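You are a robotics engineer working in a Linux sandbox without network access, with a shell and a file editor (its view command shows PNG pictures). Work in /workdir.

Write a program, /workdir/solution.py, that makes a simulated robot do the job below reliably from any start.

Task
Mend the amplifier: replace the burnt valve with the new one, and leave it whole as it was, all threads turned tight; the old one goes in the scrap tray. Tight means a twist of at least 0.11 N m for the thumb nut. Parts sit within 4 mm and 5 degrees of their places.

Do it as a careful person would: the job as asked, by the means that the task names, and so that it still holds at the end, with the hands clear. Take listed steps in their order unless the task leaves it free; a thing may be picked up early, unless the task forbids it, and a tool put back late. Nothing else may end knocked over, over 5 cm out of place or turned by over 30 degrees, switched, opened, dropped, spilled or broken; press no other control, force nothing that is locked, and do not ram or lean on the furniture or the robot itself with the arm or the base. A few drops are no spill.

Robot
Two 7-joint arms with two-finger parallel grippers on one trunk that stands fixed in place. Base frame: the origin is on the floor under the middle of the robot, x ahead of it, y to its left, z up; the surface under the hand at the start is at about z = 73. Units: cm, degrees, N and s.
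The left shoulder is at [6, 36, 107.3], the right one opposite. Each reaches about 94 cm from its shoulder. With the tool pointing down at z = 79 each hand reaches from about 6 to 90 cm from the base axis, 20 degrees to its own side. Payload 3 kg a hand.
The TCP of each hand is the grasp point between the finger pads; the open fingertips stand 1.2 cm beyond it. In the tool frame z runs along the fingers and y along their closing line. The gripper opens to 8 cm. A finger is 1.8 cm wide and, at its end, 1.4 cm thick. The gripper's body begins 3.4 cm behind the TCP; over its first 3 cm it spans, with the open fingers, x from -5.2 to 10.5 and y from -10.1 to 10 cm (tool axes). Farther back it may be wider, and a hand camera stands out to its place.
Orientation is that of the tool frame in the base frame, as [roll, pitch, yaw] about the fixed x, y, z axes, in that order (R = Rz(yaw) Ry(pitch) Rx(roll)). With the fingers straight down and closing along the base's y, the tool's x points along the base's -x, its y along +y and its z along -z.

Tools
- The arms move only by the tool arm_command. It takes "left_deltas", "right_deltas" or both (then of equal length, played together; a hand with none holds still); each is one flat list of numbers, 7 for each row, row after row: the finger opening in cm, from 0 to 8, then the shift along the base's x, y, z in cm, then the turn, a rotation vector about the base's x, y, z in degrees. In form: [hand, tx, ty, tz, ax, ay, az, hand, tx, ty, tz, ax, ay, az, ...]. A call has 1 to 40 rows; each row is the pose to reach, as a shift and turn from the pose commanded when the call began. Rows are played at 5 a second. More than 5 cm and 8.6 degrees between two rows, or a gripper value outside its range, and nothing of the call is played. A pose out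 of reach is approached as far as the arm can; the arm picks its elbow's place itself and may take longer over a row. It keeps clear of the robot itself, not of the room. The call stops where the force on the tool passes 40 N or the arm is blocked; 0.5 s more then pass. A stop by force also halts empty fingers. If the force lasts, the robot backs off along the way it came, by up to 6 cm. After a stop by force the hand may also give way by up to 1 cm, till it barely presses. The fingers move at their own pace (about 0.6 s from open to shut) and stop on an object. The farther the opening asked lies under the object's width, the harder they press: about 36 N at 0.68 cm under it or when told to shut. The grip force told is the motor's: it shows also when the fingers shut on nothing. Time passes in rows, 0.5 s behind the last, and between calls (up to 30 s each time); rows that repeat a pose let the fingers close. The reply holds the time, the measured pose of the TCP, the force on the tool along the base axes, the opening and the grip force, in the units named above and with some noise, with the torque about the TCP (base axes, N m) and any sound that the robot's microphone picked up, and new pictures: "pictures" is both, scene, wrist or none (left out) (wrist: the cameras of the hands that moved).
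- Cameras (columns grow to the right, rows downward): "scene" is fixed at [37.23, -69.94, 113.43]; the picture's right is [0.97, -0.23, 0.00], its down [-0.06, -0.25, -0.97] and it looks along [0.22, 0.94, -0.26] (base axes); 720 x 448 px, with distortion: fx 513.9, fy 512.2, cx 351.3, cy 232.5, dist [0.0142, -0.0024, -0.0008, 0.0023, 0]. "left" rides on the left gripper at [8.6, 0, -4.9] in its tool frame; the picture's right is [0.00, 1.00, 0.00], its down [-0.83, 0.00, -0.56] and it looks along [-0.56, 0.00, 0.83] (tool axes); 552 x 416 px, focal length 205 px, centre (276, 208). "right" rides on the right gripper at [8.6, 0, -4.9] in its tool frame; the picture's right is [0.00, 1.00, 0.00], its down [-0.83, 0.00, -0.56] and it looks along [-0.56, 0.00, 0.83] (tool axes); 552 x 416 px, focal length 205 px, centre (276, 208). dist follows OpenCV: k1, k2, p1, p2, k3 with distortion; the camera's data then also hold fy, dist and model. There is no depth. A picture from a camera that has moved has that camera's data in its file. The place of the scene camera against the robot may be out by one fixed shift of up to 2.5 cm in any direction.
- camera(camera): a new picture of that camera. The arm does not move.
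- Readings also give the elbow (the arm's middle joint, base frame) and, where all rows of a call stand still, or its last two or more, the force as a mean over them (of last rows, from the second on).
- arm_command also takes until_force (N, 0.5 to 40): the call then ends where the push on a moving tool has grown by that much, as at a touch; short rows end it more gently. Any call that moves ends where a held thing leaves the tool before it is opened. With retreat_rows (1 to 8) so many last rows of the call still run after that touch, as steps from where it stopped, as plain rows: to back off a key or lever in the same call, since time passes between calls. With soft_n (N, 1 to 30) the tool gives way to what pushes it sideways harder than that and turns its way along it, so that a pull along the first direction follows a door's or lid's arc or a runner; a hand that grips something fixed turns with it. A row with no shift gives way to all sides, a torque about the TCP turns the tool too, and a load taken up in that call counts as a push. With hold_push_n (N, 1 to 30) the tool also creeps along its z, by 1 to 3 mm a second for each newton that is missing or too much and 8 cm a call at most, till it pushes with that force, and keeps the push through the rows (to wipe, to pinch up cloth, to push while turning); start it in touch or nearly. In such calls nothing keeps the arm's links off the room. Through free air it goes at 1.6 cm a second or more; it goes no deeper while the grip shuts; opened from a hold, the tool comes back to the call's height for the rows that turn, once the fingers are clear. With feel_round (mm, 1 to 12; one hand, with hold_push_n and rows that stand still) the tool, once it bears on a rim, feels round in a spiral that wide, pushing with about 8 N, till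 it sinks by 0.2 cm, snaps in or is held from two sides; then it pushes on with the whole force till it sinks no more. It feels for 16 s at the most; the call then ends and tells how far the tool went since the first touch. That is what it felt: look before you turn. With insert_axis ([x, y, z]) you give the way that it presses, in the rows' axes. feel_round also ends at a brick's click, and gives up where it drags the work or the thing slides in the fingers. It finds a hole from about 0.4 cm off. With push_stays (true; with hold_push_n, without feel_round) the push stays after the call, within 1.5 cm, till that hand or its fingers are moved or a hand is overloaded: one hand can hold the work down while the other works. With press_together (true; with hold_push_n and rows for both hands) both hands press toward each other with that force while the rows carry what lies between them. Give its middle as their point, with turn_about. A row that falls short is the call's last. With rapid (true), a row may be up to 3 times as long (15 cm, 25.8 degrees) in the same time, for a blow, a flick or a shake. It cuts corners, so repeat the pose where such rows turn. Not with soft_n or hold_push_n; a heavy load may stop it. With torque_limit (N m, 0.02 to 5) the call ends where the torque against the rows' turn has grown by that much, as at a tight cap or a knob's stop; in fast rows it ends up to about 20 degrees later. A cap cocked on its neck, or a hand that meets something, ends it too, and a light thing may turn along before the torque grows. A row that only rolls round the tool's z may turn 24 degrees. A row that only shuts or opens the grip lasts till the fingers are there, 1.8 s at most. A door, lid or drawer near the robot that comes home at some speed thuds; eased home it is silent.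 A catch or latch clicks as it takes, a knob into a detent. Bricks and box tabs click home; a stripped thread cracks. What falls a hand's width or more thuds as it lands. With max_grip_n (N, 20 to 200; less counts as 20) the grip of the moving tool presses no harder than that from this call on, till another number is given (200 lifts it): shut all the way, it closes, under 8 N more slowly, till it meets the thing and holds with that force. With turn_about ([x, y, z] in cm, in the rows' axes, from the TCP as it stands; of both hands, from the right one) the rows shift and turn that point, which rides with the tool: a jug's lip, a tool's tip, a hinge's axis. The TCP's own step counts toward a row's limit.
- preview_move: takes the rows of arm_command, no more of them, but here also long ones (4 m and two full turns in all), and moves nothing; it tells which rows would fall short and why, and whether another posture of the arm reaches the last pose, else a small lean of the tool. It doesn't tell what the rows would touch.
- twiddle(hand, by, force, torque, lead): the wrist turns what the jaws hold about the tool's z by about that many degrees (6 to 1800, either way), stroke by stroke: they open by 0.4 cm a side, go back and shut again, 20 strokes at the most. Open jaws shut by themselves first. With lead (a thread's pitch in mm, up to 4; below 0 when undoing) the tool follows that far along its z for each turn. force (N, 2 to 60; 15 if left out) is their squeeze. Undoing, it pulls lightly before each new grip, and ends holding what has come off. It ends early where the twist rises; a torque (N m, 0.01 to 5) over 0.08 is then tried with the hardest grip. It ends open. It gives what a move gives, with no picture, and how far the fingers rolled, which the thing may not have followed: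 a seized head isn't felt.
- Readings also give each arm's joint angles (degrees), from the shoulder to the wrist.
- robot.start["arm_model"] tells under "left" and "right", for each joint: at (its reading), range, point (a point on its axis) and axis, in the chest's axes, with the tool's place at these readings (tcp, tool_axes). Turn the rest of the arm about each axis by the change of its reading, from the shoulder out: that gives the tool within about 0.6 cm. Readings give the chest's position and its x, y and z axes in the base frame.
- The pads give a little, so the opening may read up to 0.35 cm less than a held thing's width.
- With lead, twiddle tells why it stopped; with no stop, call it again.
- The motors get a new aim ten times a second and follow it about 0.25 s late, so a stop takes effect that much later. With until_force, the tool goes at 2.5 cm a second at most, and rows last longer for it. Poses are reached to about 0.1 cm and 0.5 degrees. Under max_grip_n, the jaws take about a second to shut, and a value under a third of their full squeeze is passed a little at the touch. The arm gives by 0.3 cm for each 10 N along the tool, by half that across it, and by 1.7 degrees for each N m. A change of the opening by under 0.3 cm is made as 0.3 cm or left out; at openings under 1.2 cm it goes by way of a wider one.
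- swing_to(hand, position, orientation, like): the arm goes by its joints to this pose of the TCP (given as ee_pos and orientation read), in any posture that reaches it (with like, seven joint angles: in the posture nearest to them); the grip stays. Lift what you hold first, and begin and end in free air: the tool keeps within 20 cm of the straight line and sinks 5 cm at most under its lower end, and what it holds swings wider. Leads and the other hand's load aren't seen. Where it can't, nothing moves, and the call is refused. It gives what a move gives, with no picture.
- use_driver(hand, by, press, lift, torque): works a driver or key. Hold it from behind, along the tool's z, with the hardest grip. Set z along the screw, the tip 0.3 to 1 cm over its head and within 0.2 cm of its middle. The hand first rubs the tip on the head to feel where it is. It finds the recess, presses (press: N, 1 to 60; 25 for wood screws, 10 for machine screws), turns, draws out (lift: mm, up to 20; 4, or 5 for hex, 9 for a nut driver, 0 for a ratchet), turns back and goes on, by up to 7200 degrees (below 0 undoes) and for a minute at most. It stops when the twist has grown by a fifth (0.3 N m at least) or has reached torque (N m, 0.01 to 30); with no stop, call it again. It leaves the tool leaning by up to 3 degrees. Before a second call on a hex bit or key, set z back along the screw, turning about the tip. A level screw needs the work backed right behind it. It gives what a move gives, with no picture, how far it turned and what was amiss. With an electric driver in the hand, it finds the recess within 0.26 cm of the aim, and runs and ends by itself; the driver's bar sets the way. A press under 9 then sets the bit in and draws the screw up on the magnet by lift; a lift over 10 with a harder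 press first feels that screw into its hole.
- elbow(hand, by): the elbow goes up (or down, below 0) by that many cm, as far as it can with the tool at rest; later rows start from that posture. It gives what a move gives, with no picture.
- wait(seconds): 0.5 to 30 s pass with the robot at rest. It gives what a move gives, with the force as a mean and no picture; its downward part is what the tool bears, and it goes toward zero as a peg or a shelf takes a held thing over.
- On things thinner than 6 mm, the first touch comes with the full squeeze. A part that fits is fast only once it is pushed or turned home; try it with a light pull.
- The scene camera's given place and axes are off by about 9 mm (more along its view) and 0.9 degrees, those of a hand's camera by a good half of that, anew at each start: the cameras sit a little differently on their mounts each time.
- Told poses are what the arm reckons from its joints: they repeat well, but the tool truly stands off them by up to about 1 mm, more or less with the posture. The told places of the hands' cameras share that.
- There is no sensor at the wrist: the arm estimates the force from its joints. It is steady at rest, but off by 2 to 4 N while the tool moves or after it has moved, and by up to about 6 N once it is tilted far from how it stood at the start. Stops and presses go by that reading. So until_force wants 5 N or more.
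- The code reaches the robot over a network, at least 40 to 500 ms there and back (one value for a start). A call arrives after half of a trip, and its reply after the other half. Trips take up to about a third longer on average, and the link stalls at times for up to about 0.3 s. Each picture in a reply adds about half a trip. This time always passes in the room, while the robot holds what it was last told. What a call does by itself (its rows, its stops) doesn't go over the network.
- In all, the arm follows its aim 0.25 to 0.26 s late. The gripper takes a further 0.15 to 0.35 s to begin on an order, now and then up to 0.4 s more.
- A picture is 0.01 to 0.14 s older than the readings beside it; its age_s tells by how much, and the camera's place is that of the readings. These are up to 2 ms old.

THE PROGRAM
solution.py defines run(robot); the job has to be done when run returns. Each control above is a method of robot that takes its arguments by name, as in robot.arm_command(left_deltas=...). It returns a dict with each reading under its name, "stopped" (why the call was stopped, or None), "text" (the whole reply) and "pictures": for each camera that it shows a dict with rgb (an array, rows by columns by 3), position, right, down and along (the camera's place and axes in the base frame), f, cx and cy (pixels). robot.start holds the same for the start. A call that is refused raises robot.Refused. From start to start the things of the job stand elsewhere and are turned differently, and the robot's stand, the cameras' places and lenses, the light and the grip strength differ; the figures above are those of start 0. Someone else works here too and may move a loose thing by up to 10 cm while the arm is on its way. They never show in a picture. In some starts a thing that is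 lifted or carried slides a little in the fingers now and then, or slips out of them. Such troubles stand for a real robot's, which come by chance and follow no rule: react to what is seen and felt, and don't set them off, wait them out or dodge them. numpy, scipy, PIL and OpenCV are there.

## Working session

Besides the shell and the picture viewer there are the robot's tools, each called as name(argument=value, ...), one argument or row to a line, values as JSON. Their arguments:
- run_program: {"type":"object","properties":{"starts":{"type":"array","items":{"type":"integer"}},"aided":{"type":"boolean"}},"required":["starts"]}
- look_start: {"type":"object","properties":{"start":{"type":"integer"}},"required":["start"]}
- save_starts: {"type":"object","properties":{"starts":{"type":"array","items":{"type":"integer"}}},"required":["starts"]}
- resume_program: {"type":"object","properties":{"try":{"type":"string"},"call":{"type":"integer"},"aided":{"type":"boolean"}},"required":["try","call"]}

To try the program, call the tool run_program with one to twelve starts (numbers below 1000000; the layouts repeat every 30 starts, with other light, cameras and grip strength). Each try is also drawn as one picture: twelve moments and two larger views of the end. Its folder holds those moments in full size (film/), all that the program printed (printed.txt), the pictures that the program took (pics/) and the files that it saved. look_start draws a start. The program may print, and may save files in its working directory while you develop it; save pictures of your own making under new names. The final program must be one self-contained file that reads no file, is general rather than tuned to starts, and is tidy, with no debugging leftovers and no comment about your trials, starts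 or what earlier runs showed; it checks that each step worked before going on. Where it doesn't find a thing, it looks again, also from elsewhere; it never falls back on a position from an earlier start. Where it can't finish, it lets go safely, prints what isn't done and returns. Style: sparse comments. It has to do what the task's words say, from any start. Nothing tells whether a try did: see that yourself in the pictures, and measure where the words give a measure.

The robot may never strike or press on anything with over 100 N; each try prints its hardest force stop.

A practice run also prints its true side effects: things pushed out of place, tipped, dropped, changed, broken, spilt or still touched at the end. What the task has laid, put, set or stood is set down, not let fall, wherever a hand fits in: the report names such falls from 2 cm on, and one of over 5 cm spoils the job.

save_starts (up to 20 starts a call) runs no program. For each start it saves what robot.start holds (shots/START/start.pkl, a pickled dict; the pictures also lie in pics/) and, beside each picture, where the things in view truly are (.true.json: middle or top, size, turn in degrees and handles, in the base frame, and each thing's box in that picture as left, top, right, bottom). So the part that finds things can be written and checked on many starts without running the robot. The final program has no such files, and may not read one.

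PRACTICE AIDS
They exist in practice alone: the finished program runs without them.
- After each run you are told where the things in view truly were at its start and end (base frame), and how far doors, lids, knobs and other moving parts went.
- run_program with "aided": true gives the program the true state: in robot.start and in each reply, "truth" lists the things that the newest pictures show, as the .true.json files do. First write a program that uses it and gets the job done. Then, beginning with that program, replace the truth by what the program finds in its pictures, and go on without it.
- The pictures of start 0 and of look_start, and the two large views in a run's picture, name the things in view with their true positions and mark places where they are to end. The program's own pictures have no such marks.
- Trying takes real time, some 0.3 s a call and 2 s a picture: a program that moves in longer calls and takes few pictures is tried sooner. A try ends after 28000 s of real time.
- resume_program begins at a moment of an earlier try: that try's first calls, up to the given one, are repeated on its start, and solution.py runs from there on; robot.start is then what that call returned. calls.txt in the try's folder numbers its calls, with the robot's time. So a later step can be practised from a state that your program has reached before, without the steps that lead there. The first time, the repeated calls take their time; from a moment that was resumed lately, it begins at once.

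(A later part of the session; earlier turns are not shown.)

run_program(
  starts=[0,1,3,10,19,23,24,26,27,28,29,25],
  aided=true,
)

```text
start 0: the program ran to its end; ended at 476 s after 195 calls; force stops 0; side effects: mo pins was pushed out of place; mo locks was pushed out of place; picture: runs/030_start0/film.png
truly, at the start (base frame, cm): valve cage middle [58.6, 9.0, 85.5], turned -90.0 degrees; valve middle [58.6, 10.2, 83.3], turned -90.0 degrees; valve middle [45.6, -5.2, 74.5], turned 46.0 degrees; thumb nut middle [55.8, 17.8, 89.5], turned -90.0 degrees; thumb nut middle [61.4, 17.8, 89.5], turned -90.0 degrees; thumb nut middle [55.8, 0.2, 89.5], turned -90.0 degrees; thumb nut middle [61.4, 0.2, 89.5], turned -90.0 degrees; burnt valve middle [58.6, 4.4, 83.3], turned -90.0 degrees; scrap top [68.3, -14.0, 73.4], turned -90.0 degrees; scrap tray middle [68.3, -14.0, 74.6], turned -90.0 degrees; valve holder middle [55.3, -12.5, 73.9], turned -90.0 degrees; tailpiece middle [71.3, -28.0, 73.7], turned -93.0 degrees; covered pickup middle [56.8, -27.3, 74.2], turned -94.0 degrees; valve amp middle [61.1, 9.0, 81.4], turned -90.0 degrees; guitar bridge middle [70.8, -34.5, 73.6], turned -86.0 degrees; open-coil pickup middle [56.8, -34.5, 74.2], turned -87.0 degrees
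truly, at the end (base frame, cm): valve damper middle [58.6, 7.4, 87.3], turned -90.0 degrees; valve cage middle [68.5, 56.9, 77.0], turned 84.0 degrees; valve middle [58.6, 10.2, 83.3], turned -90.0 degrees; valve middle [45.6, -5.2, 74.5], turned 46.0 degrees; thumb nut middle [42.0, 31.5, 73.6], turned -83.0 degrees; thumb nut middle [47.7, 31.4, 73.6], turned -85.0 degrees; thumb nut middle [42.0, -13.4, 73.6], turned -83.0 degrees; thumb nut middle [47.6, -13.5, 73.6], turned -92.0 degrees; burnt valve middle [58.6, 4.4, 83.3], turned -90.0 degrees; scrap top [68.3, -14.0, 73.4], turned -90.0 degrees; jack box middle [59.4, 66.1, 73.9], turned -99.0 degrees; pin box middle [60.7, 71.4, 73.8], turned -103.0 degrees; pick tin middle [52.3, 64.5, 73.8], turned -85.0 degrees; saddle box middle [52.1, 55.0, 73.8], turned -94.0 degrees; brown parts box right lid wing middle [63.9, 76.0, 73.2], turned to 0.0 degrees (shut 90.0, open 0.0); leaflet middle [92.6, 76.0, 86.3], turned -90.0 degrees
truly, parts that move: brown parts box right side turns from 90 (shut) to 0 (open) degrees: 0 at the start, 0 to 0 on the way, 0 at the end; brown parts box right lid wing turns from 90 (shut) to 0 (open) degrees: 0 at the start, 0 to 0 on the way, 0 at the end; brown parts box right back ear turns from 90 (shut) to 0 (open) degrees: 0 at the start, 0 to 0 on the way, 0 at the end
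456 Setback: the valve cage slipped out of the fingers

start 1: the program ran to its end; ended at 537 s after 232 calls; force stops 0; side effects: va burnt was dropped, not set down; picture: runs/030_start1/film.png
truly, at the start (base frame, cm): valve cage middle [63.6, 19.0, 85.5], turned -90.0 degrees; valve middle [63.6, 20.2, 83.3], turned -90.0 degrees; valve middle [47.7, -4.8, 74.6], turned 177.0 degrees; thumb nut middle [60.8, 27.8, 89.5], turned -90.0 degrees; thumb nut middle [66.4, 27.8, 89.5], turned -90.0 degrees; thumb nut middle [60.8, 10.2, 89.5], turned -90.0 degrees; thumb nut middle [66.4, 10.2, 89.5], turned -90.0 degrees; burnt valve middle [63.6, 14.4, 83.3], turned -90.0 degrees; scrap top [73.3, -4.0, 73.4], turned -90.0 degrees; valve holder middle [60.3, -2.5, 73.9], turned -90.0 degrees
truly, at the end (base frame, cm): valve cage middle [62.6, 48.0, 79.3], turned -90.0 degrees; valve middle [63.6, 20.2, 83.3], turned -90.0 degrees; valve middle [47.7, -4.8, 74.6], turned 177.0 degrees; thumb nut middle [47.0, 41.5, 73.6], turned -86.0 degrees; thumb nut middle [52.6, 41.5, 73.6], turned -84.0 degrees; thumb nut middle [47.0, 1.1, 73.6], turned -85.0 degrees; thumb nut middle [52.7, 1.0, 73.6], turned -87.0 degrees; burnt valve middle [63.5, 14.4, 83.4], turned -88.0 degrees; scrap top [73.3, -4.0, 73.4], turned -90.0 degrees; valve amp middle [66.1, 19.0, 81.4], turned -90.0 degrees; valve holder middle [60.3, -2.5, 73.9], turned -90.0 degrees; scrap tray middle [73.3, -4.0, 74.6], turned -90.0 degrees; leaflet middle [92.8, 28.5, 86.3], turned -84.0 degrees; guitar body middle [70.7, -53.0, 77.0], turned -90.0 degrees; covered pickup middle [61.8, -17.3, 74.2], turned -94.0 degrees; open-coil pickup middle [61.8, -24.5, 74.2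], turned -87.0 degrees
truly, parts that move: brown parts box right back ear turns from 90 (shut) to 0 (open) degrees: 0 at the start, 0 to 0 on the way, 0 at the end; brown parts box right side turns from 90 (shut) to 0 (open) degrees: 0 at the start, 0 to 0 on the way, 0 at the end; brown parts box right front ear turns from 90 (shut) to 0 (open) degrees: -0 at the start, -0 to -0 on the way, -0 at the end; brown parts box right lid wing turns from 90 (shut) to 0 (open) degrees: 0 at the start, 0 to 0 on the way, 0 at the end
518 Setback: the burnt valve slipped out of the fingers

start 3: the program ran to its end; ended at 549 s after 232 calls; force stops 0; side effects: none; picture: runs/030_start3/film.png
truly, at the start (base frame, cm): valve cage middle [58.6, 9.0, 85.5], turned -90.0 degrees; valve middle [58.6, 10.2, 83.3], turned -90.0 degrees; valve middle [38.2, -0.2, 74.5], turned 176.0 degrees; thumb nut middle [55.8, 17.8, 89.5], turned -90.0 degrees; thumb nut middle [61.4, 17.8, 89.5], turned -90.0 degrees; thumb nut middle [55.8, 0.2, 89.5], turned -90.0 degrees; thumb nut middle [61.4, 0.2, 89.5], turned -90.0 degrees; burnt valve middle [58.6, 4.4, 83.3], turned -90.0 degrees; scrap top [68.3, -14.0, 73.4], turned -90.0 degrees; covered pickup middle [56.8, -27.3, 74.2], turned -94.0 degrees; valve holder middle [55.3, -12.5, 73.9], turned -90.0 degrees; scrap tray middle [68.3, -14.0, 74.6], turned -90.0 degrees; open-coil pickup middle [56.8, -34.5, 74.2], turned -87.0 degrees; tailpiece middle [71.3, -28.0, 73.7], turned -93.0 degrees; valve amp middle [61.1, 9.0, 81.4], turned -90.0 degrees; guitar bridge middle [70.8, -34.5, 73.6], turned -86.0 degrees
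truly, at the end (base frame, cm): valve damper middle [44.5, 41.1, 73.7], turned 0.0 degrees; valve cage middle [57.6, 38.0, 79.3], turned -90.0 degrees; valve middle [58.6, 10.2, 83.3], turned -90.0 degrees; valve middle [38.2, -0.2, 74.5], turned 176.0 degrees; thumb nut middle [42.0, 31.5, 73.6], turned -78.0 degrees; thumb nut middle [47.6, 31.4, 73.6], turned -84.0 degrees; thumb nut middle [42.0, -13.5, 73.6], turned -86.0 degrees; thumb nut middle [47.7, -13.4, 73.6], turned -93.0 degrees; burnt valve middle [58.5, 4.4, 83.4], turned -101.0 degrees; scrap top [68.3, -14.0, 73.4], turned -90.0 degrees; valve amp middle [61.1, 9.0, 81.4], turned -90.0 degrees; valve holder middle [55.3, -12.5, 73.9], turned -90.0 degrees; scrap tray middle [68.3, -14.0, 74.6], turned -90.0 degrees; leaflet middle [90.0, 2.3, 86.3], turned -84.0 degrees; open-coil pickup middle [56.8, -34.5, 74.2], turned -87.0 degrees; covered pickup middle [56.8, -27.3, 74.2], turned -94.0 degrees
truly, parts that move: brown parts box right side turns from 90 (shut) to 0 (open) degrees: 0 at the start, 0 to 0 on the way, 0 at the end; brown parts box right back ear turns from 90 (shut) to 0 (open) degrees: 0 at the start, 0 to 0 on the way, 0 at the end; brown parts box right front ear turns from 90 (shut) to 0 (open) degrees: -0 at the start, -0 to -0 on the way, -0 at the end
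530 Setback: the burnt valve slipped out of the fingers

start 10: the program ran to its end; ended at 549 s after 236 calls; force stops 0; side effects: none; picture: runs/030_start10/film.png
truly, at the start (base frame, cm): valve damper middle [68.6, -2.7, 87.3], turned -90.0 degrees; valve cage middle [68.6, -1.0, 85.5], turned -90.0 degrees; valve middle [68.6, 0.2, 83.3], turned -90.0 degrees; valve middle [58.6, -19.1, 74.5], turned -177.0 degrees; thumb nut middle [65.8, 7.8, 89.5], turned -90.0 degrees; thumb nut middle [71.4, 7.8, 89.5], turned -90.0 degrees; thumb nut middle [65.8, -9.8, 89.5], turned -90.0 degrees; thumb nut middle [71.4, -9.8, 89.5], turned -90.0 degrees; burnt valve middle [68.6, -5.6, 83.3], turned -90.0 degrees; scrap top [78.3, -24.0, 73.4], turned -90.0 degrees; valve holder middle [65.3, -22.5, 73.9], turned -90.0 degrees; valve amp middle [71.2, -1.0, 81.4], turned -90.0 degrees
truly, at the end (base frame, cm): valve damper middle [54.5, 31.0, 73.7], turned 0.0 degrees; valve cage middle [67.6, 27.9, 79.3], turned -90.0 degrees; valve middle [68.6, 0.2, 83.3], turned -90.0 degrees; valve middle [58.6, -19.1, 74.5], turned -177.0 degrees; thumb nut middle [52.0, 21.4, 73.6], turned -80.0 degrees; thumb nut middle [57.5, 21.4, 73.6], turned -80.0 degrees; thumb nut middle [50.5, -23.4, 73.6], turned -74.0 degrees; thumb nut middle [54.6, -26.4, 73.6], turned -76.0 degrees; burnt valve middle [68.5, -5.6, 83.4], turned -97.0 degrees; scrap top [78.3, -24.0, 73.4], turned -90.0 degrees; valve amp middle [71.1, -1.0, 81.4], turned -90.0 degrees; valve holder middle [65.3, -22.5, 73.9], turned -90.0 degrees; scrap tray middle [78.3, -24.0, 74.6], turned -90.0 degrees; leaflet middle [98.4, 8.3, 86.3], turned -104.0 degrees; open-coil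 pickup middle [66.8, -44.5, 74.2], turned -87.0 degrees; covered pickup middle [66.8, -37.3, 74.2], turned -94.0 degrees
truly, parts that move: brown parts box right front ear turns from 90 (shut) to 0 (open) degrees: -0 at the start, -0 to -0 on the way, -0 at the end; brown parts box right side turns from 90 (shut) to 0 (open) degrees: 0 at the start, 0 to 0 on the way, 0 at the end
530 Setback: the burnt valve slipped out of the fingers

start 19: the program ran to its end; ended at 549 s after 234 calls; force stops 0; side effects: va burnt was dropped, not set down; picture: runs/030_start19/film.png
truly, at the start (base frame, cm): valve cage middle [58.6, -1.0, 85.5], turned -90.0 degrees; valve middle [58.6, 0.2, 83.3], turned -90.0 degrees; valve middle [66.2, -23.6, 74.5], turned 61.0 degrees; thumb nut middle [55.8, 7.8, 89.5], turned -90.0 degrees; thumb nut middle [61.4, 7.8, 89.5], turned -90.0 degrees; thumb nut middle [55.8, -9.8, 89.5], turned -90.0 degrees; thumb nut middle [61.4, -9.8, 89.5], turned -90.0 degrees; burnt valve middle [58.6, -5.6, 83.3], turned -90.0 degrees; scrap top [46.2, -11.8, 73.4], turned 89.0 degrees; valve holder middle [61.1, -27.2, 73.9], turned -109.0 degrees; covered pickup middle [56.8, -37.3, 74.2], turned -94.0 degrees; open-coil pickup middle [56.8, -44.5, 74.2], turned -87.0 degrees; valve amp middle [61.2, -1.0, 81.4], turned -90.0 degrees; tailpiece middle [71.3, -38.0, 73.7], turned -93.0 degrees
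truly, at the end (base frame, cm): valve damper middle [44.6, 30.9, 73.7], turned 0.0 degrees; valve cage middle [57.6, 27.9, 79.3], turned -90.0 degrees; valve middle [58.6, 0.2, 83.3], turned -90.0 degrees; valve middle [66.2, -23.6, 74.5], turned 61.0 degrees; thumb nut middle [41.9, 21.4, 73.6], turned -84.0 degrees; thumb nut middle [47.6, 21.4, 73.6], turned -81.0 degrees; thumb nut middle [42.0, -23.4, 73.6], turned -83.0 degrees; thumb nut middle [47.7, -23.4, 73.6], turned -81.0 degrees; burnt valve middle [58.6, -5.5, 83.4], turned -102.0 degrees; scrap top [46.2, -11.8, 73.4], turned 89.0 degrees; valve amp middle [61.1, -1.0, 81.4], turned -90.0 degrees; scrap tray middle [46.2, -11.8, 74.6], turned 89.0 degrees; leaflet middle [86.5, -1.0, 86.3], turned -87.0 degrees; valve holder middle [61.1, -27.2, 73.9], turned -109.0 degrees; open-coil pickup middle [56.8, -44.5, 74.2], turned -87.0 degrees; covered pickup middle [56.8, -37.3, 74.2], turned -94.0 degrees
truly, parts that move: brown parts box right side turns from 90 (shut) to 0 (open) degrees: 0 at the start, 0 to 0 on the way, 0 at the end; brown parts box right back ear turns from 90 (shut) to 0 (open) degrees: 0 at the start, 0 to 0 on the way, 0 at the end; brown parts box right front ear turns from 90 (shut) to 0 (open) degrees: -0 at the start, -0 to -0 on the way, -0 at the end
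530 Setback: the burnt valve slipped out of the fingers

start 23: the program ran to its end; ended at 516 s after 213 calls; force stops 0; side effects: none; picture: runs/030_start23/film.png
truly, at the start (base frame, cm): valve cage middle [63.6, -1.0, 85.5], turned -90.0 degrees; valve middle [63.6, 0.2, 83.3], turned -90.0 degrees; valve middle [51.2, 9.5, 74.6], turned 114.0 degrees; thumb nut middle [60.8, 7.8, 89.5], turned -90.0 degrees; thumb nut middle [66.4, 7.8, 89.5], turned -90.0 degrees; thumb nut middle [60.8, -9.8, 89.5], turned -90.0 degrees; thumb nut middle [66.4, -9.8, 89.5], turned -90.0 degrees; burnt valve middle [63.6, -5.6, 83.3], turned -90.0 degrees; scrap top [73.3, -24.0, 73.4], turned -90.0 degrees; valve amp middle [66.2, -1.0, 81.4], turned -90.0 degrees; valve holder middle [60.3, -22.5, 73.9], turned -90.0 degrees
truly, at the end (base frame, cm): valve damper middle [63.6, -2.7, 87.3], turned -90.0 degrees; valve cage middle [75.9, 18.7, 77.0], turned -6.0 degrees; valve middle [63.6, 0.2, 83.3], turned -90.0 degrees; valve middle [51.2, 9.5, 74.6], turned 114.0 degrees; thumb nut middle [47.0, 21.4, 73.6], turned -82.0 degrees; thumb nut middle [52.6, 21.4, 73.6], turned -81.0 degrees; thumb nut middle [46.9, -23.4, 73.6], turned -80.0 degrees; thumb nut middle [52.6, -23.4, 73.6], turned -72.0 degrees; burnt valve middle [63.6, -5.6, 83.3], turned -90.0 degrees; scrap top [73.3, -24.0, 73.4], turned -90.0 degrees; leaflet middle [96.5, 3.3, 86.3], turned -101.0 degrees; valve amp middle [66.1, -1.0, 81.4], turned -90.0 degrees; open-coil pickup middle [61.8, -44.5, 74.2], turned -87.0 degrees; covered pickup middle [61.8, -37.3, 74.2], turned -94.0 degrees; jack box middle [64.7, 44.8, 73.9], turned -87.0 degrees; valve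 holder middle [60.3, -22.5, 73.9], turned -90.0 degrees
truly, parts that move: brown parts box right side turns from 90 (shut) to 0 (open) degrees: 0 at the start, 0 to 0 on the way, 0 at the end; brown parts box right back ear turns from 90 (shut) to 0 (open) degrees: 0 at the start, 0 to 0 on the way, 0 at the end
469 Setback: the valve cage slipped out of the fingers
496 Setback: the valve cage slipped out of the fingers

start 24: the program ran to its end; ended at 486 s after 206 calls; force stops 0; side effects: none; picture: runs/030_start24/film.png
truly, at the start (base frame, cm): valve cage middle [58.6, 4.0, 85.5], turned -90.0 degrees; valve middle [58.6, 5.2, 83.3], turned -90.0 degrees; valve middle [41.9, -6.6, 74.5], turned -178.0 degrees; thumb nut middle [55.8, 12.8, 89.5], turned -90.0 degrees; thumb nut middle [61.4, 12.8, 89.5], turned -90.0 degrees; thumb nut middle [55.8, -4.8, 89.5], turned -90.0 degrees; thumb nut middle [61.4, -4.8, 89.5], turned -90.0 degrees; burnt valve middle [58.6, -0.6, 83.3], turned -90.0 degrees; scrap top [68.3, -19.0, 73.4], turned -90.0 degrees; covered pickup middle [56.8, -32.3, 74.2], turned -94.0 degrees; valve amp middle [61.2, 4.0, 81.4], turned -90.0 degrees; valve holder middle [55.3, -17.5, 73.9], turned -90.0 degrees; open-coil pickup middle [56.8, -39.5, 74.2], turned -87.0 degrees; scrap tray middle [68.3, -19.0, 74.6], turned -90.0 degrees
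truly, at the end (base frame, cm): 
323 Setback: the thumb nut slipped out of the fingers
467 Setback: the valve cage slipped out of the fingers

start 26: the program ran to its end; ended at 567 s after 235 calls; force stops 0; side effects: none; picture: runs/030_start26/film.png
truly, at the start (base frame, cm): valve cage middle [63.6, 9.0, 85.5], turned -90.0 degrees; valve middle [63.6, 10.2, 83.3], turned -90.0 degrees; valve middle [49.3, 2.9, 74.6], turned 108.0 degrees; thumb nut middle [60.8, 17.8, 89.5], turned -90.0 degrees; thumb nut middle [66.4, 17.8, 89.5], turned -90.0 degrees; thumb nut middle [60.8, 0.2, 89.5], turned -90.0 degrees; thumb nut middle [66.4, 0.2, 89.5], turned -90.0 degrees; burnt valve middle [63.6, 4.4, 83.3], turned -90.0 degrees; scrap top [73.3, -14.0, 73.4], turned -90.0 degrees; valve amp middle [66.1, 9.0, 81.4], turned -90.0 degrees; saddle box middle [57.1, 55.0, 73.8], turned -94.0 degrees; jack box middle [64.7, 54.8, 73.9], turned -87.0 degrees; covered pickup middle [61.8, -27.3, 74.2], turned -94.0 degrees; open-coil pickup middle [61.8, -34.5, 74.2], turned -87.0 degrees
truly, at the end (base frame, cm): valve damper middle [49.6, 41.0, 73.7], turned 0.0 degrees; valve cage middle [62.6, 38.1, 79.3], turned -90.0 degrees; valve middle [63.6, 10.2, 83.3], turned -90.0 degrees; valve middle [49.3, 2.9, 74.6], turned 108.0 degrees; thumb nut middle [47.0, 31.4, 73.6], turned -82.0 degrees; thumb nut middle [52.6, 31.4, 73.6], turned -81.0 degrees; thumb nut middle [47.0, -13.4, 73.6], turned -91.0 degrees; thumb nut middle [52.6, -13.4, 73.6], turned -79.0 degrees; burnt valve middle [63.6, 4.4, 83.4], turned -93.0 degrees; scrap top [73.3, -14.0, 73.4], turned -90.0 degrees; valve amp middle [66.1, 9.0, 81.4], turned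 -90.0 degrees; valve holder middle [60.3, -12.5, 73.9], turned -90.0 degrees; scrap tray middle [73.3, -14.0, 74.6], turned -90.0 degrees; leaflet middle [98.3, 3.9, 86.3], turned -91.0 degrees; open-coil pickup middle [61.8, -34.5, 74.2], turned -87.0 degrees; covered pickup middle [61.8, -27.3, 74.2], turned -94.0 degrees
truly, parts that move: brown parts box right front ear turns from 90 (shut) to 0 (open) degrees: -0 at the start, -0 to -0 on the way, -0 at the end; brown parts box right back ear turns from 90 (shut) to 0 (open) degrees: 0 at the start, 0 to 0 on the way, 0 at the end; brown parts box right lid wing turns from 90 (shut) to 0 (open) degrees: 0 at the start, 0 to 0 on the way, 0 at the end; brown parts box right side turns from 90 (shut) to 0 (open) degrees: 0 at the start, 0 to 0 on the way, 0 at the end
546 Setback: the burnt valve slipped out of the fingers

start 27: the program ran to its end; ended at 489 s after 199 calls; force stops 0; side effects: none; picture: runs/030_start27/film.png
truly, at the start (base frame, cm): valve cage middle [58.6, -1.0, 85.5], turned -90.0 degrees; valve middle [58.6, 0.2, 83.3], turned -90.0 degrees; valve middle [46.1, -22.4, 74.5], turned 168.0 degrees; thumb nut middle [55.8, 7.8, 89.5], turned -90.0 degrees; thumb nut middle [61.4, 7.8, 89.5], turned -90.0 degrees; thumb nut middle [55.8, -9.8, 89.5], turned -90.0 degrees; thumb nut middle [61.4, -9.8, 89.5], turned -90.0 degrees; burnt valve middle [58.6, -5.6, 83.3], turned -90.0 degrees; scrap top [65.6, -23.0, 73.4], turned -107.0 degrees; valve holder middle [55.3, -22.5, 73.9], turned -90.0 degrees; covered pickup middle [56.8, -37.3, 74.2], turned -94.0 degrees; scrap tray middle [65.6, -23.0, 74.6], turned -107.0 degrees; open-coil pickup middle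 [56.8, -44.5, 74.2], turned -87.0 degrees; valve amp middle [61.2, -1.0, 81.4], turned -90.0 degrees; tailpiece middle [71.3, -38.0, 73.7], turned -93.0 degrees; guitar bridge middle [70.8, -44.5, 73.6], turned -86.0 degrees
truly, at the end (base frame, cm): valve damper middle [58.5, -2.7, 87.3], turned -90.0 degrees; valve cage middle [59.0, 1.0, 86.1], turned -89.0 degrees; valve middle [58.6, 0.2, 83.3], turned -90.0 degrees; valve middle [46.1, -22.4, 74.5], turned 168.0 degrees; thumb nut middle [42.0, 21.5, 73.6], turned -82.0 degrees; thumb nut middle [47.6, 21.5, 73.6], turned -81.0 degrees; thumb nut middle [40.5, -23.4, 73.6], turned -98.0 degrees; thumb nut middle [49.1, -29.5, 73.6], turned -82.0 degrees; burnt valve middle [58.6, -5.6, 83.3], turned -90.0 degrees; scrap top [65.6, -23.0, 73.4], turned -107.0 degrees; valve amp middle [61.1, -1.0, 81.4], turned -90.0 degrees; leaflet middle [86.9, 8.4, 86.3], turned -90.0 degrees; open-coil pickup middle [56.8, -44.5, 74.2], turned -87.0 degrees; covered pickup middle [56.8, -37.3, 74.2], turned -94.0 degrees; scrap tray middle [65.6, -23.0, 74.6], turned -107.0 degrees; valve holder middle [55.3, -22.5, 73.9], turned -90.0 degrees
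truly, parts that move: brown parts box right side turns from 90 (shut) to 0 (open) degrees: 0 at the start, 0 to 0 on the way, 0 at the end; brown parts box right back ear turns from 90 (shut) to 0 (open) degrees: 0 at the start, 0 to 0 on the way, 0 at the end
470 Setback: the valve cage slipped out of the fingers

start 28: the program ran to its end; ended at 599 s after 252 calls; force stops 0; side effects: none; picture: runs/030_start28/film.png
truly, at the start (base frame, cm): valve cage middle [58.6, 9.0, 85.5], turned -90.0 degrees; valve middle [58.6, 10.2, 83.3], turned -90.0 degrees; valve middle [42.2, -9.2, 74.5], turned 144.0 degrees; thumb nut middle [55.8, 17.8, 89.5], turned -90.0 degrees; thumb nut middle [61.4, 17.8, 89.5], turned -90.0 degrees; thumb nut middle [55.8, 0.2, 89.5], turned -90.0 degrees; thumb nut middle [61.4, 0.2, 89.5], turned -90.0 degrees; burnt valve middle [58.6, 4.4, 83.3], turned -90.0 degrees; scrap top [68.3, -14.0, 73.4], turned -90.0 degrees; valve amp middle [61.1, 9.0, 81.4], turned -90.0 degrees; valve holder middle [55.3, -12.5, 73.9], turned -90.0 degrees; scrap tray middle [68.3, -14.0, 74.6], turned -90.0 degrees; covered pickup middle [56.8, -27.3, 74.2], turned -94.0 degrees
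truly, at the end (base frame, cm): valve damper middle [46.8, 0.6, 73.7], turned -76.0 degrees; valve cage middle [57.7, 38.1, 79.3], turned -90.0 degrees; valve middle [58.6, 10.2, 83.3], turned -90.0 degrees; valve middle [42.2, -9.2, 74.5], turned 144.0 degrees; thumb nut middle [41.9, 31.4, 73.6], turned -75.0 degrees; thumb nut middle [47.5, 31.4, 73.6], turned -87.0 degrees; thumb nut middle [43.4, -16.4, 73.6], turned -84.0 degrees; thumb nut middle [47.6, -13.5, 73.6], turned -93.0 degrees; burnt valve middle [58.6, 4.4, 83.3], turned -90.0 degrees; scrap top [68.3, -14.0, 73.4], turned -90.0 degrees; valve amp middle [61.1, 9.0, 81.4], turned -90.0 degrees; valve holder middle [55.3, -12.5, 73.9], turned -90.0 degrees; scrap tray middle [68.3, -14.0, 74.6], turned -90.0 degrees; covered pickup middle [56.8, -27.3, 74.2], turned -94.0 degrees; open-coil pickup middle [56.8, -34.5, 74.2], turned -87.0 degrees; guitar body middle [65.7, -63.0, 77.0], turned -90.0 degrees
truly, parts that move: brown parts box right side turns from 90 (shut) to 0 (open) degrees: 0 at the start, 0 to 0 on the way, 0 at the end; brown parts box right back ear turns from 90 (shut) to 0 (open) degrees: 0 at the start, 0 to 0 on the way, 0 at the end
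529 Setback: the valve damper slipped out of the fingers
561 Setback: the valve damper lies where no hand gets at it
568 Setback: the valve damper lies where no hand gets at it
576 Setback: the valve damper lies where no hand gets at it
584 Setback: the valve damper lies where no hand gets at it
591 Setback: the valve damper lies where no hand gets at it
599 Setback: the valve damper lies where no hand gets at it

start 29: the program ran to its end; ended at 634 s after 266 calls; force stops 0; side effects: va burnt was dropped, not set down; picture: runs/030_start29/film.png
truly, at the start (base frame, cm): valve damper middle [63.6, 12.3, 87.3], turned -90.0 degrees; valve cage middle [63.6, 14.0, 85.5], turned -90.0 degrees; valve middle [63.6, 15.2, 83.3], turned -90.0 degrees; valve middle [53.9, -14.6, 74.6], turned 1.0 degrees; thumb nut middle [60.8, 22.8, 89.5], turned -90.0 degrees; thumb nut middle [66.4, 22.8, 89.5], turned -90.0 degrees; thumb nut middle [60.8, 5.2, 89.5], turned -90.0 degrees; thumb nut middle [66.4, 5.2, 89.5], turned -90.0 degrees; burnt valve middle [63.6, 9.4, 83.3], turned -90.0 degrees; scrap top [73.3, -9.0, 73.4], turned -90.0 degrees; valve amp middle [66.1, 14.0, 81.4], turned -90.0 degrees; valve holder middle [60.3, -7.5, 73.9], turned -90.0 degrees
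truly, at the end (base frame, cm): valve damper middle [49.8, 46.1, 73.7], turned -180.0 degrees; valve cage middle [62.6, 43.0, 79.3], turned -90.0 degrees; valve middle [63.6, 15.2, 83.3], turned -90.0 degrees; valve middle [53.9, -14.6, 74.6], turned 1.0 degrees; thumb nut middle [47.0, 36.5, 73.6], turned -75.0 degrees; thumb nut middle [52.7, 36.4, 73.6], turned -82.0 degrees; thumb nut middle [47.0, -8.5, 73.6], turned -89.0 degrees; thumb nut middle [52.7, -8.4, 73.6], turned -75.0 degrees; burnt valve middle [53.1, 2.9, 74.6], turned -53.0 degrees; scrap top [73.3, -9.0, 73.4], turned -90.0 degrees; valve amp middle [66.1, 14.0, 81.4], turned -90.0 degrees; valve holder middle [60.3, -7.5, 73.9], turned -90.0 degrees; scrap tray middle [73.3, -9.0, 74.6], turned -90.0 degrees; covered pickup middle [61.8, -22.3, 74.2], turned -94.0 degrees; open-coil pickup middle [61.8, -29.5, 74.2], turned -87.0 degrees; leaflet middle [93.1, 13.7, 86.3], turned -101.0 degrees
truly, parts that move: brown parts box right back ear turns from 90 (shut) to 0 (open) degrees: 0 at the start, 0 to 0 on the way, 0 at the end; brown parts box right side turns from 90 (shut) to 0 (open) degrees: 0 at the start, 0 to 0 on the way, 0 at the end; brown parts box right front ear turns from 90 (shut) to 0 (open) degrees: -0 at the start, -0 to -0 on the way, -0 at the end
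530 Setback: the valve damper slipped out of the fingers
614 Setback: the burnt valve slipped out of the fingers

start 25: the program ran to its end; ended at 598 s after 266 calls; force stops 0; side effects: none; picture: runs/030_start25/film.png
truly, at the start (base frame, cm): valve cage middle [58.6, 4.0, 85.5], turned -90.0 degrees; valve middle [58.6, 5.2, 83.3], turned -90.0 degrees; valve middle [60.1, -12.7, 74.5], turned -153.0 degrees; thumb nut middle [55.8, 12.8, 89.5], turned -90.0 degrees; thumb nut middle [61.4, 12.8, 89.5], turned -90.0 degrees; thumb nut middle [55.8, -4.8, 89.5], turned -90.0 degrees; thumb nut middle [61.4, -4.8, 89.5], turned -90.0 degrees; burnt valve middle [58.6, -0.6, 83.3], turned -90.0 degrees; scrap top [68.3, -19.0, 73.4], turned -90.0 degrees; covered pickup middle [56.8, -32.3, 74.2], turned -94.0 degrees; valve holder middle [55.3, -17.5, 73.9], turned -90.0 degrees; open-coil pickup middle [56.8, -39.5, 74.2], turned -87.0 degrees; scrap tray middle [68.3, -19.0, 74.6], turned -90.0 degrees; tailpiece middle [71.3, -33.0, 73.7], turned -93.0 degrees; guitar bridge middle [70.8, -39.5, 73.6], turned -86.0 degrees; valve amp middle [61.2, 4.0, 81.4], turned -90.0 degrees
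truly, at the end (base frame, cm): valve damper middle [44.6, 36.0, 73.7], turned 0.0 degrees; valve cage middle [69.6, 36.0, 79.3], turned -90.0 degrees; valve middle [58.6, 5.2, 83.3], turned -90.0 degrees; valve middle [60.1, -12.7, 74.5], turned -153.0 degrees; thumb nut middle [41.9, 26.4, 73.6], turned -83.0 degrees; thumb nut middle [59.5, 26.5, 73.6], turned -81.0 degrees; thumb nut middle [42.0, -18.5, 73.6], turned -99.0 degrees; thumb nut middle [47.5, -18.4, 73.6], turned -82.0 degrees; burnt valve middle [58.6, -0.6, 83.4], turned -90.0 degrees; scrap top [68.3, -19.0, 73.4], turned -90.0 degrees; valve amp middle [61.1, 4.0, 81.4], turned -90.0 degrees; valve holder middle [55.3, -17.5, 73.9], turned -90.0 degrees; scrap tray middle [68.3, -19.0, 74.6], turned -90.0 degrees; leaflet middle [89.8, 10.9, 86.3], turned -81.0 degrees; open-coil pickup middle [56.8, -39.5, 74.2], turned -87.0 degrees; covered pickup middle [56.8, -32.3, 74.2], turned -94.0 degrees
truly, parts that move: brown parts box right side turns from 90 (shut) to 0 (open) degrees: 0 at the start, 0 to 0 on the way, 0 at the end; brown parts box right back ear turns from 90 (shut) to 0 (open) degrees: 0 at the start, 0 to 0 on the way, 0 at the end; brown parts box right front ear turns from 90 (shut) to 0 (open) degrees: -0 at the start, -0 to -0 on the way, -0 at the end
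335 Setback: the thumb nut slipped out of the fingers
496 Setback: the valve damper is no longer where it was seen
517 Setback: the valve damper is no longer where it was seen
578 Setback: the burnt valve slipped out of the fingers
```

```bash
cd /workdir && for d in runs/030_start*; do echo "== $d"; grep -E "DROPPED|LANDED|left the|Traceback|Error|LOGBUG" $d/log.txt | sed "s/'name': //; s/'centre': //; s/'foot_top_z'://; s/; the commanded.*//" | cut -c1-170; done; grep -A14 "STEP 7" runs/030_start25/log.txt | cut -c1-150; tail -5 runs/030_start24/log.txt | cut -c1-200
```

```text
== runs/030_start0
   456 c184   DROPPED valve cage [58.0, 26.0, 103.2] local [-0.6, 17.0, 103.2]
   465 c189   LANDED {'valve cage', [68.5, 56.9, 77.0], 'yaw': 84.0, 'tilt': 90,  [73.0, 81.0]} [9.9, 47.9, 77.0]
== runs/030_start1
   518 c221   DROPPED burnt valve [63.5, 14.4, 99.1] local [-0.1, -4.6, 99.1]
   527 c226   LANDED {'burnt valve', [63.5, 14.4, 83.4], 'yaw': -88.0, 'tilt': 0,  [79.0, 87.7]} [-0.1, -4.6, 83.4]
== runs/030_start10
   530 c224   DROPPED burnt valve [68.6, -5.5, 95.4] local [-0.0, -4.5, 95.4]
   540 c230   LANDED {'burnt valve', [68.5, -5.6, 83.4], 'yaw': -97.0, 'tilt': 0,  [79.0, 87.7]} [-0.1, -4.6, 83.4]
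== runs/030_start19
   530 c223   DROPPED burnt valve [58.6, -5.6, 99.1] local [-0.0, -4.7, 99.1]
   539 c228   LANDED {'burnt valve', [58.6, -5.5, 83.4], 'yaw': -102.0, 'tilt': 0,  [79.0, 87.7]} [-0.1, -4.6, 83.4]
== runs/030_start23
   469 c184    stop left [63.57, -1.01, 101.62] the held thing left the tool
   496 c202   DROPPED valve cage [62.8, 23.2, 103.2] local [-0.8, 24.2, 103.2]
   505 c207   LANDED {'valve cage', [75.9, 18.7, 77.0], 'yaw': -6.0, 'tilt': 90,  [73.0, 81.0]} [12.2, 19.8, 77.0]
== runs/030_start24
   323 c125    stop left [60.1, 22.11, 92.37] the held thing left the tool
   467 c195   DROPPED valve cage [57.8, 28.1, 103.2] local [-0.8, 24.1, 103.2]
   476 c200   LANDED None None
== runs/030_start25
   335 c125    stop left [59.63, 26.4, 78.78] the held thing left the tool
   578 c254   DROPPED burnt valve [58.6, -0.6, 93.6] local [-0.0, -4.6, 93.6]
   588 c260   LANDED {'burnt valve', [58.6, -0.6, 83.4], 'yaw': -90.0, 'tilt': 0,  [79.0, 87.7]} [-0.0, -4.5, 83.4]
== runs/030_start26
   546 c223   DROPPED burnt valve [63.5, 4.5, 95.5] local [-0.1, -4.5, 95.5]
   557 c229   LANDED {'burnt valve', [63.6, 4.4, 83.4], 'yaw': -93.0, 'tilt': 0,  [79.0, 87.7]} [-0.0, -4.6, 83.4]
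== runs/030_start27
   470 c188   DROPPED valve cage [58.3, 6.3, 103.2] local [-0.3, 7.3, 103.2]
   479 c193   LANDED {'valve cage', [59.0, 1.0, 86.1], 'yaw': -89.0, 'tilt': 6,  [78.8, 93.5]} [0.4, 2.0, 86.1]
== runs/030_start28
   529 c209   DROPPED valve damper [55.8, 14.1, 92.4] local [-2.9, 5.1, 92.4]
   540 c215   LANDED {'valve damper', [46.8, 0.6, 73.7], 'yaw': -76.0, 'tilt': 0,  [73.0, 74.5]} [-11.9, -8.4, 73.7]
== runs/030_start29
   530 c207   DROPPED valve damper [60.7, 19.0, 92.4] local [-2.9, 5.0, 92.4]
   541 c213   LANDED {'valve damper', [43.0, 16.4, 73.7], 'yaw': 162.0, 'tilt': 0,  [73.0, 74.5]} [-20.6, 2.4, 73.7]
   614 c255   DROPPED burnt valve [59.0, 7.1, 99.8] local [-4.6, -6.9, 99.8]
   623 c260   LANDED {'burnt valve', [53.1, 2.9, 74.6], 'yaw': -53.0, 'tilt': 92,  [72.4, 76.7]} [-10.5, -11.1, 74.6]
== runs/030_start3
   530 c221   DROPPED burnt valve [58.6, 4.4, 97.3] local [-0.1, -4.6, 97.3]
   540 c226   LANDED {'burnt valve', [58.5, 4.4, 83.4], 'yaw': -101.0, 'tilt': 0,  [79.0, 87.7]} [-0.1, -4.6, 83.4]
   480 c186 STEP 7 valve damper
   484 c189   #33 check_amp [-0.04, -0.02] 0.3 alike 0.73
   486 c191   #34 find left DAMPER [58.63, 2.24, 88.0] yaw -89.8 share 0.92 | err [0.03, -0.06] z 87.3 yaw -90.0 tilt 0
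   489 c195   #35 berth [44.7, 35.9] 0.0
   494 c198   #36 again DAMPER [58.63, 1.81, 88.0] yaw -90.1 share 0.77 | err [0.03, -0.49] z 87.3 yaw -90.0 tilt 0
   496 c200   #37 again none
   496 c200 PRINT Setback: the valve damper is no longer where it was seen
   506 c206   #38 check_amp [-0.06, -0.02] 0.1 alike 0.72
   508 c208   #39 find left DAMPER [58.63, 2.25, 88.0] yaw -90.0 share 0.91 | err [0.03, -0.05] z 87.3 yaw -90.0 tilt 0
   511 c212   #40 berth [44.7, 35.9] 0.0
   516 c215   #41 again DAMPER [58.61, 2.23, 88.0] yaw -90.0 share 0.96 | err [0.01, -0.07] z 87.3 yaw -90.0 tilt 0
   517 c217   #42 again none
   517 c217 PRINT Setback: the valve damper is no longer where it was seen
   528 c223   #43 check_amp [-0.04, 0.0] -0.0 alike 0.73
   529 c225   #44 find left DAMPER [58.6, 2.22, 88.0] yaw -89.9 share 0.95 | err [0.0, -0.08] z 87.3 yaw -90.0 tilt 0
   461 c192   ARMED valve cage 30.6
   467 c195   DROPPED valve cage [57.8, 28.1, 103.2] local [-0.8, 24.1, 103.2]
   467 c195 PRINT Setback: the valve cage slipped out of the fingers
   476 c200   LANDED None None
   486 c206 END cpu 4
```

```bash
cd /workdir && ls && cat b.sh && wc -l src/*.py
```

```text
__pycache__
b.sh
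base.py
crop.py
data.py
e.py
e1.py
e10.py
e11.py
e2.py
e3.py
e4.py
e5.py
e6.py
e7.py
e8.py
e9.py
e9h.py
ev.py
inj.py
lg.py
mk.sh
mont.py
p1.py
p2.py
p3.py
p4.py
pics
rs.py
runs
shots
solution.py
src
start0
sub.py
t1.py
t10.py
t11.py
t12.py
t13.py
t14.py
t15.py
t16.py
t17.py
t18.py
t19.py
t2.py
t20.py
t21.py
t22.py
t23.py
t24.py
t25.py
t26.py
t27.py
t28.py
t29.py
t3.py
t30.py
t31.py
t32.py
t33.py
t34.py
t4.py
t5.py
t6.py
t7.py
t8.py
t9.py
tbl.py
tbl2.py
v
x1.py
#!/bin/sh
# ./b.sh -> final ; ./b.sh dev [extra.py] -> with logging
cd /workdir; cat src/core.py src/room.py src/see.py src/things.py src/arm.py src/job.py > solution.py
if [ "$1" = dev ]; then cat src/dev.py $2 >> solution.py; fi
python3 -m py_compile solution.py && wc -l solution.py
  205 src/aided.py
  190 src/arm.py
  109 src/core.py
  114 src/dev.py
  618 src/job.py
   59 src/room.py
  190 src/see.py
  291 src/things.py
 1776 total
```

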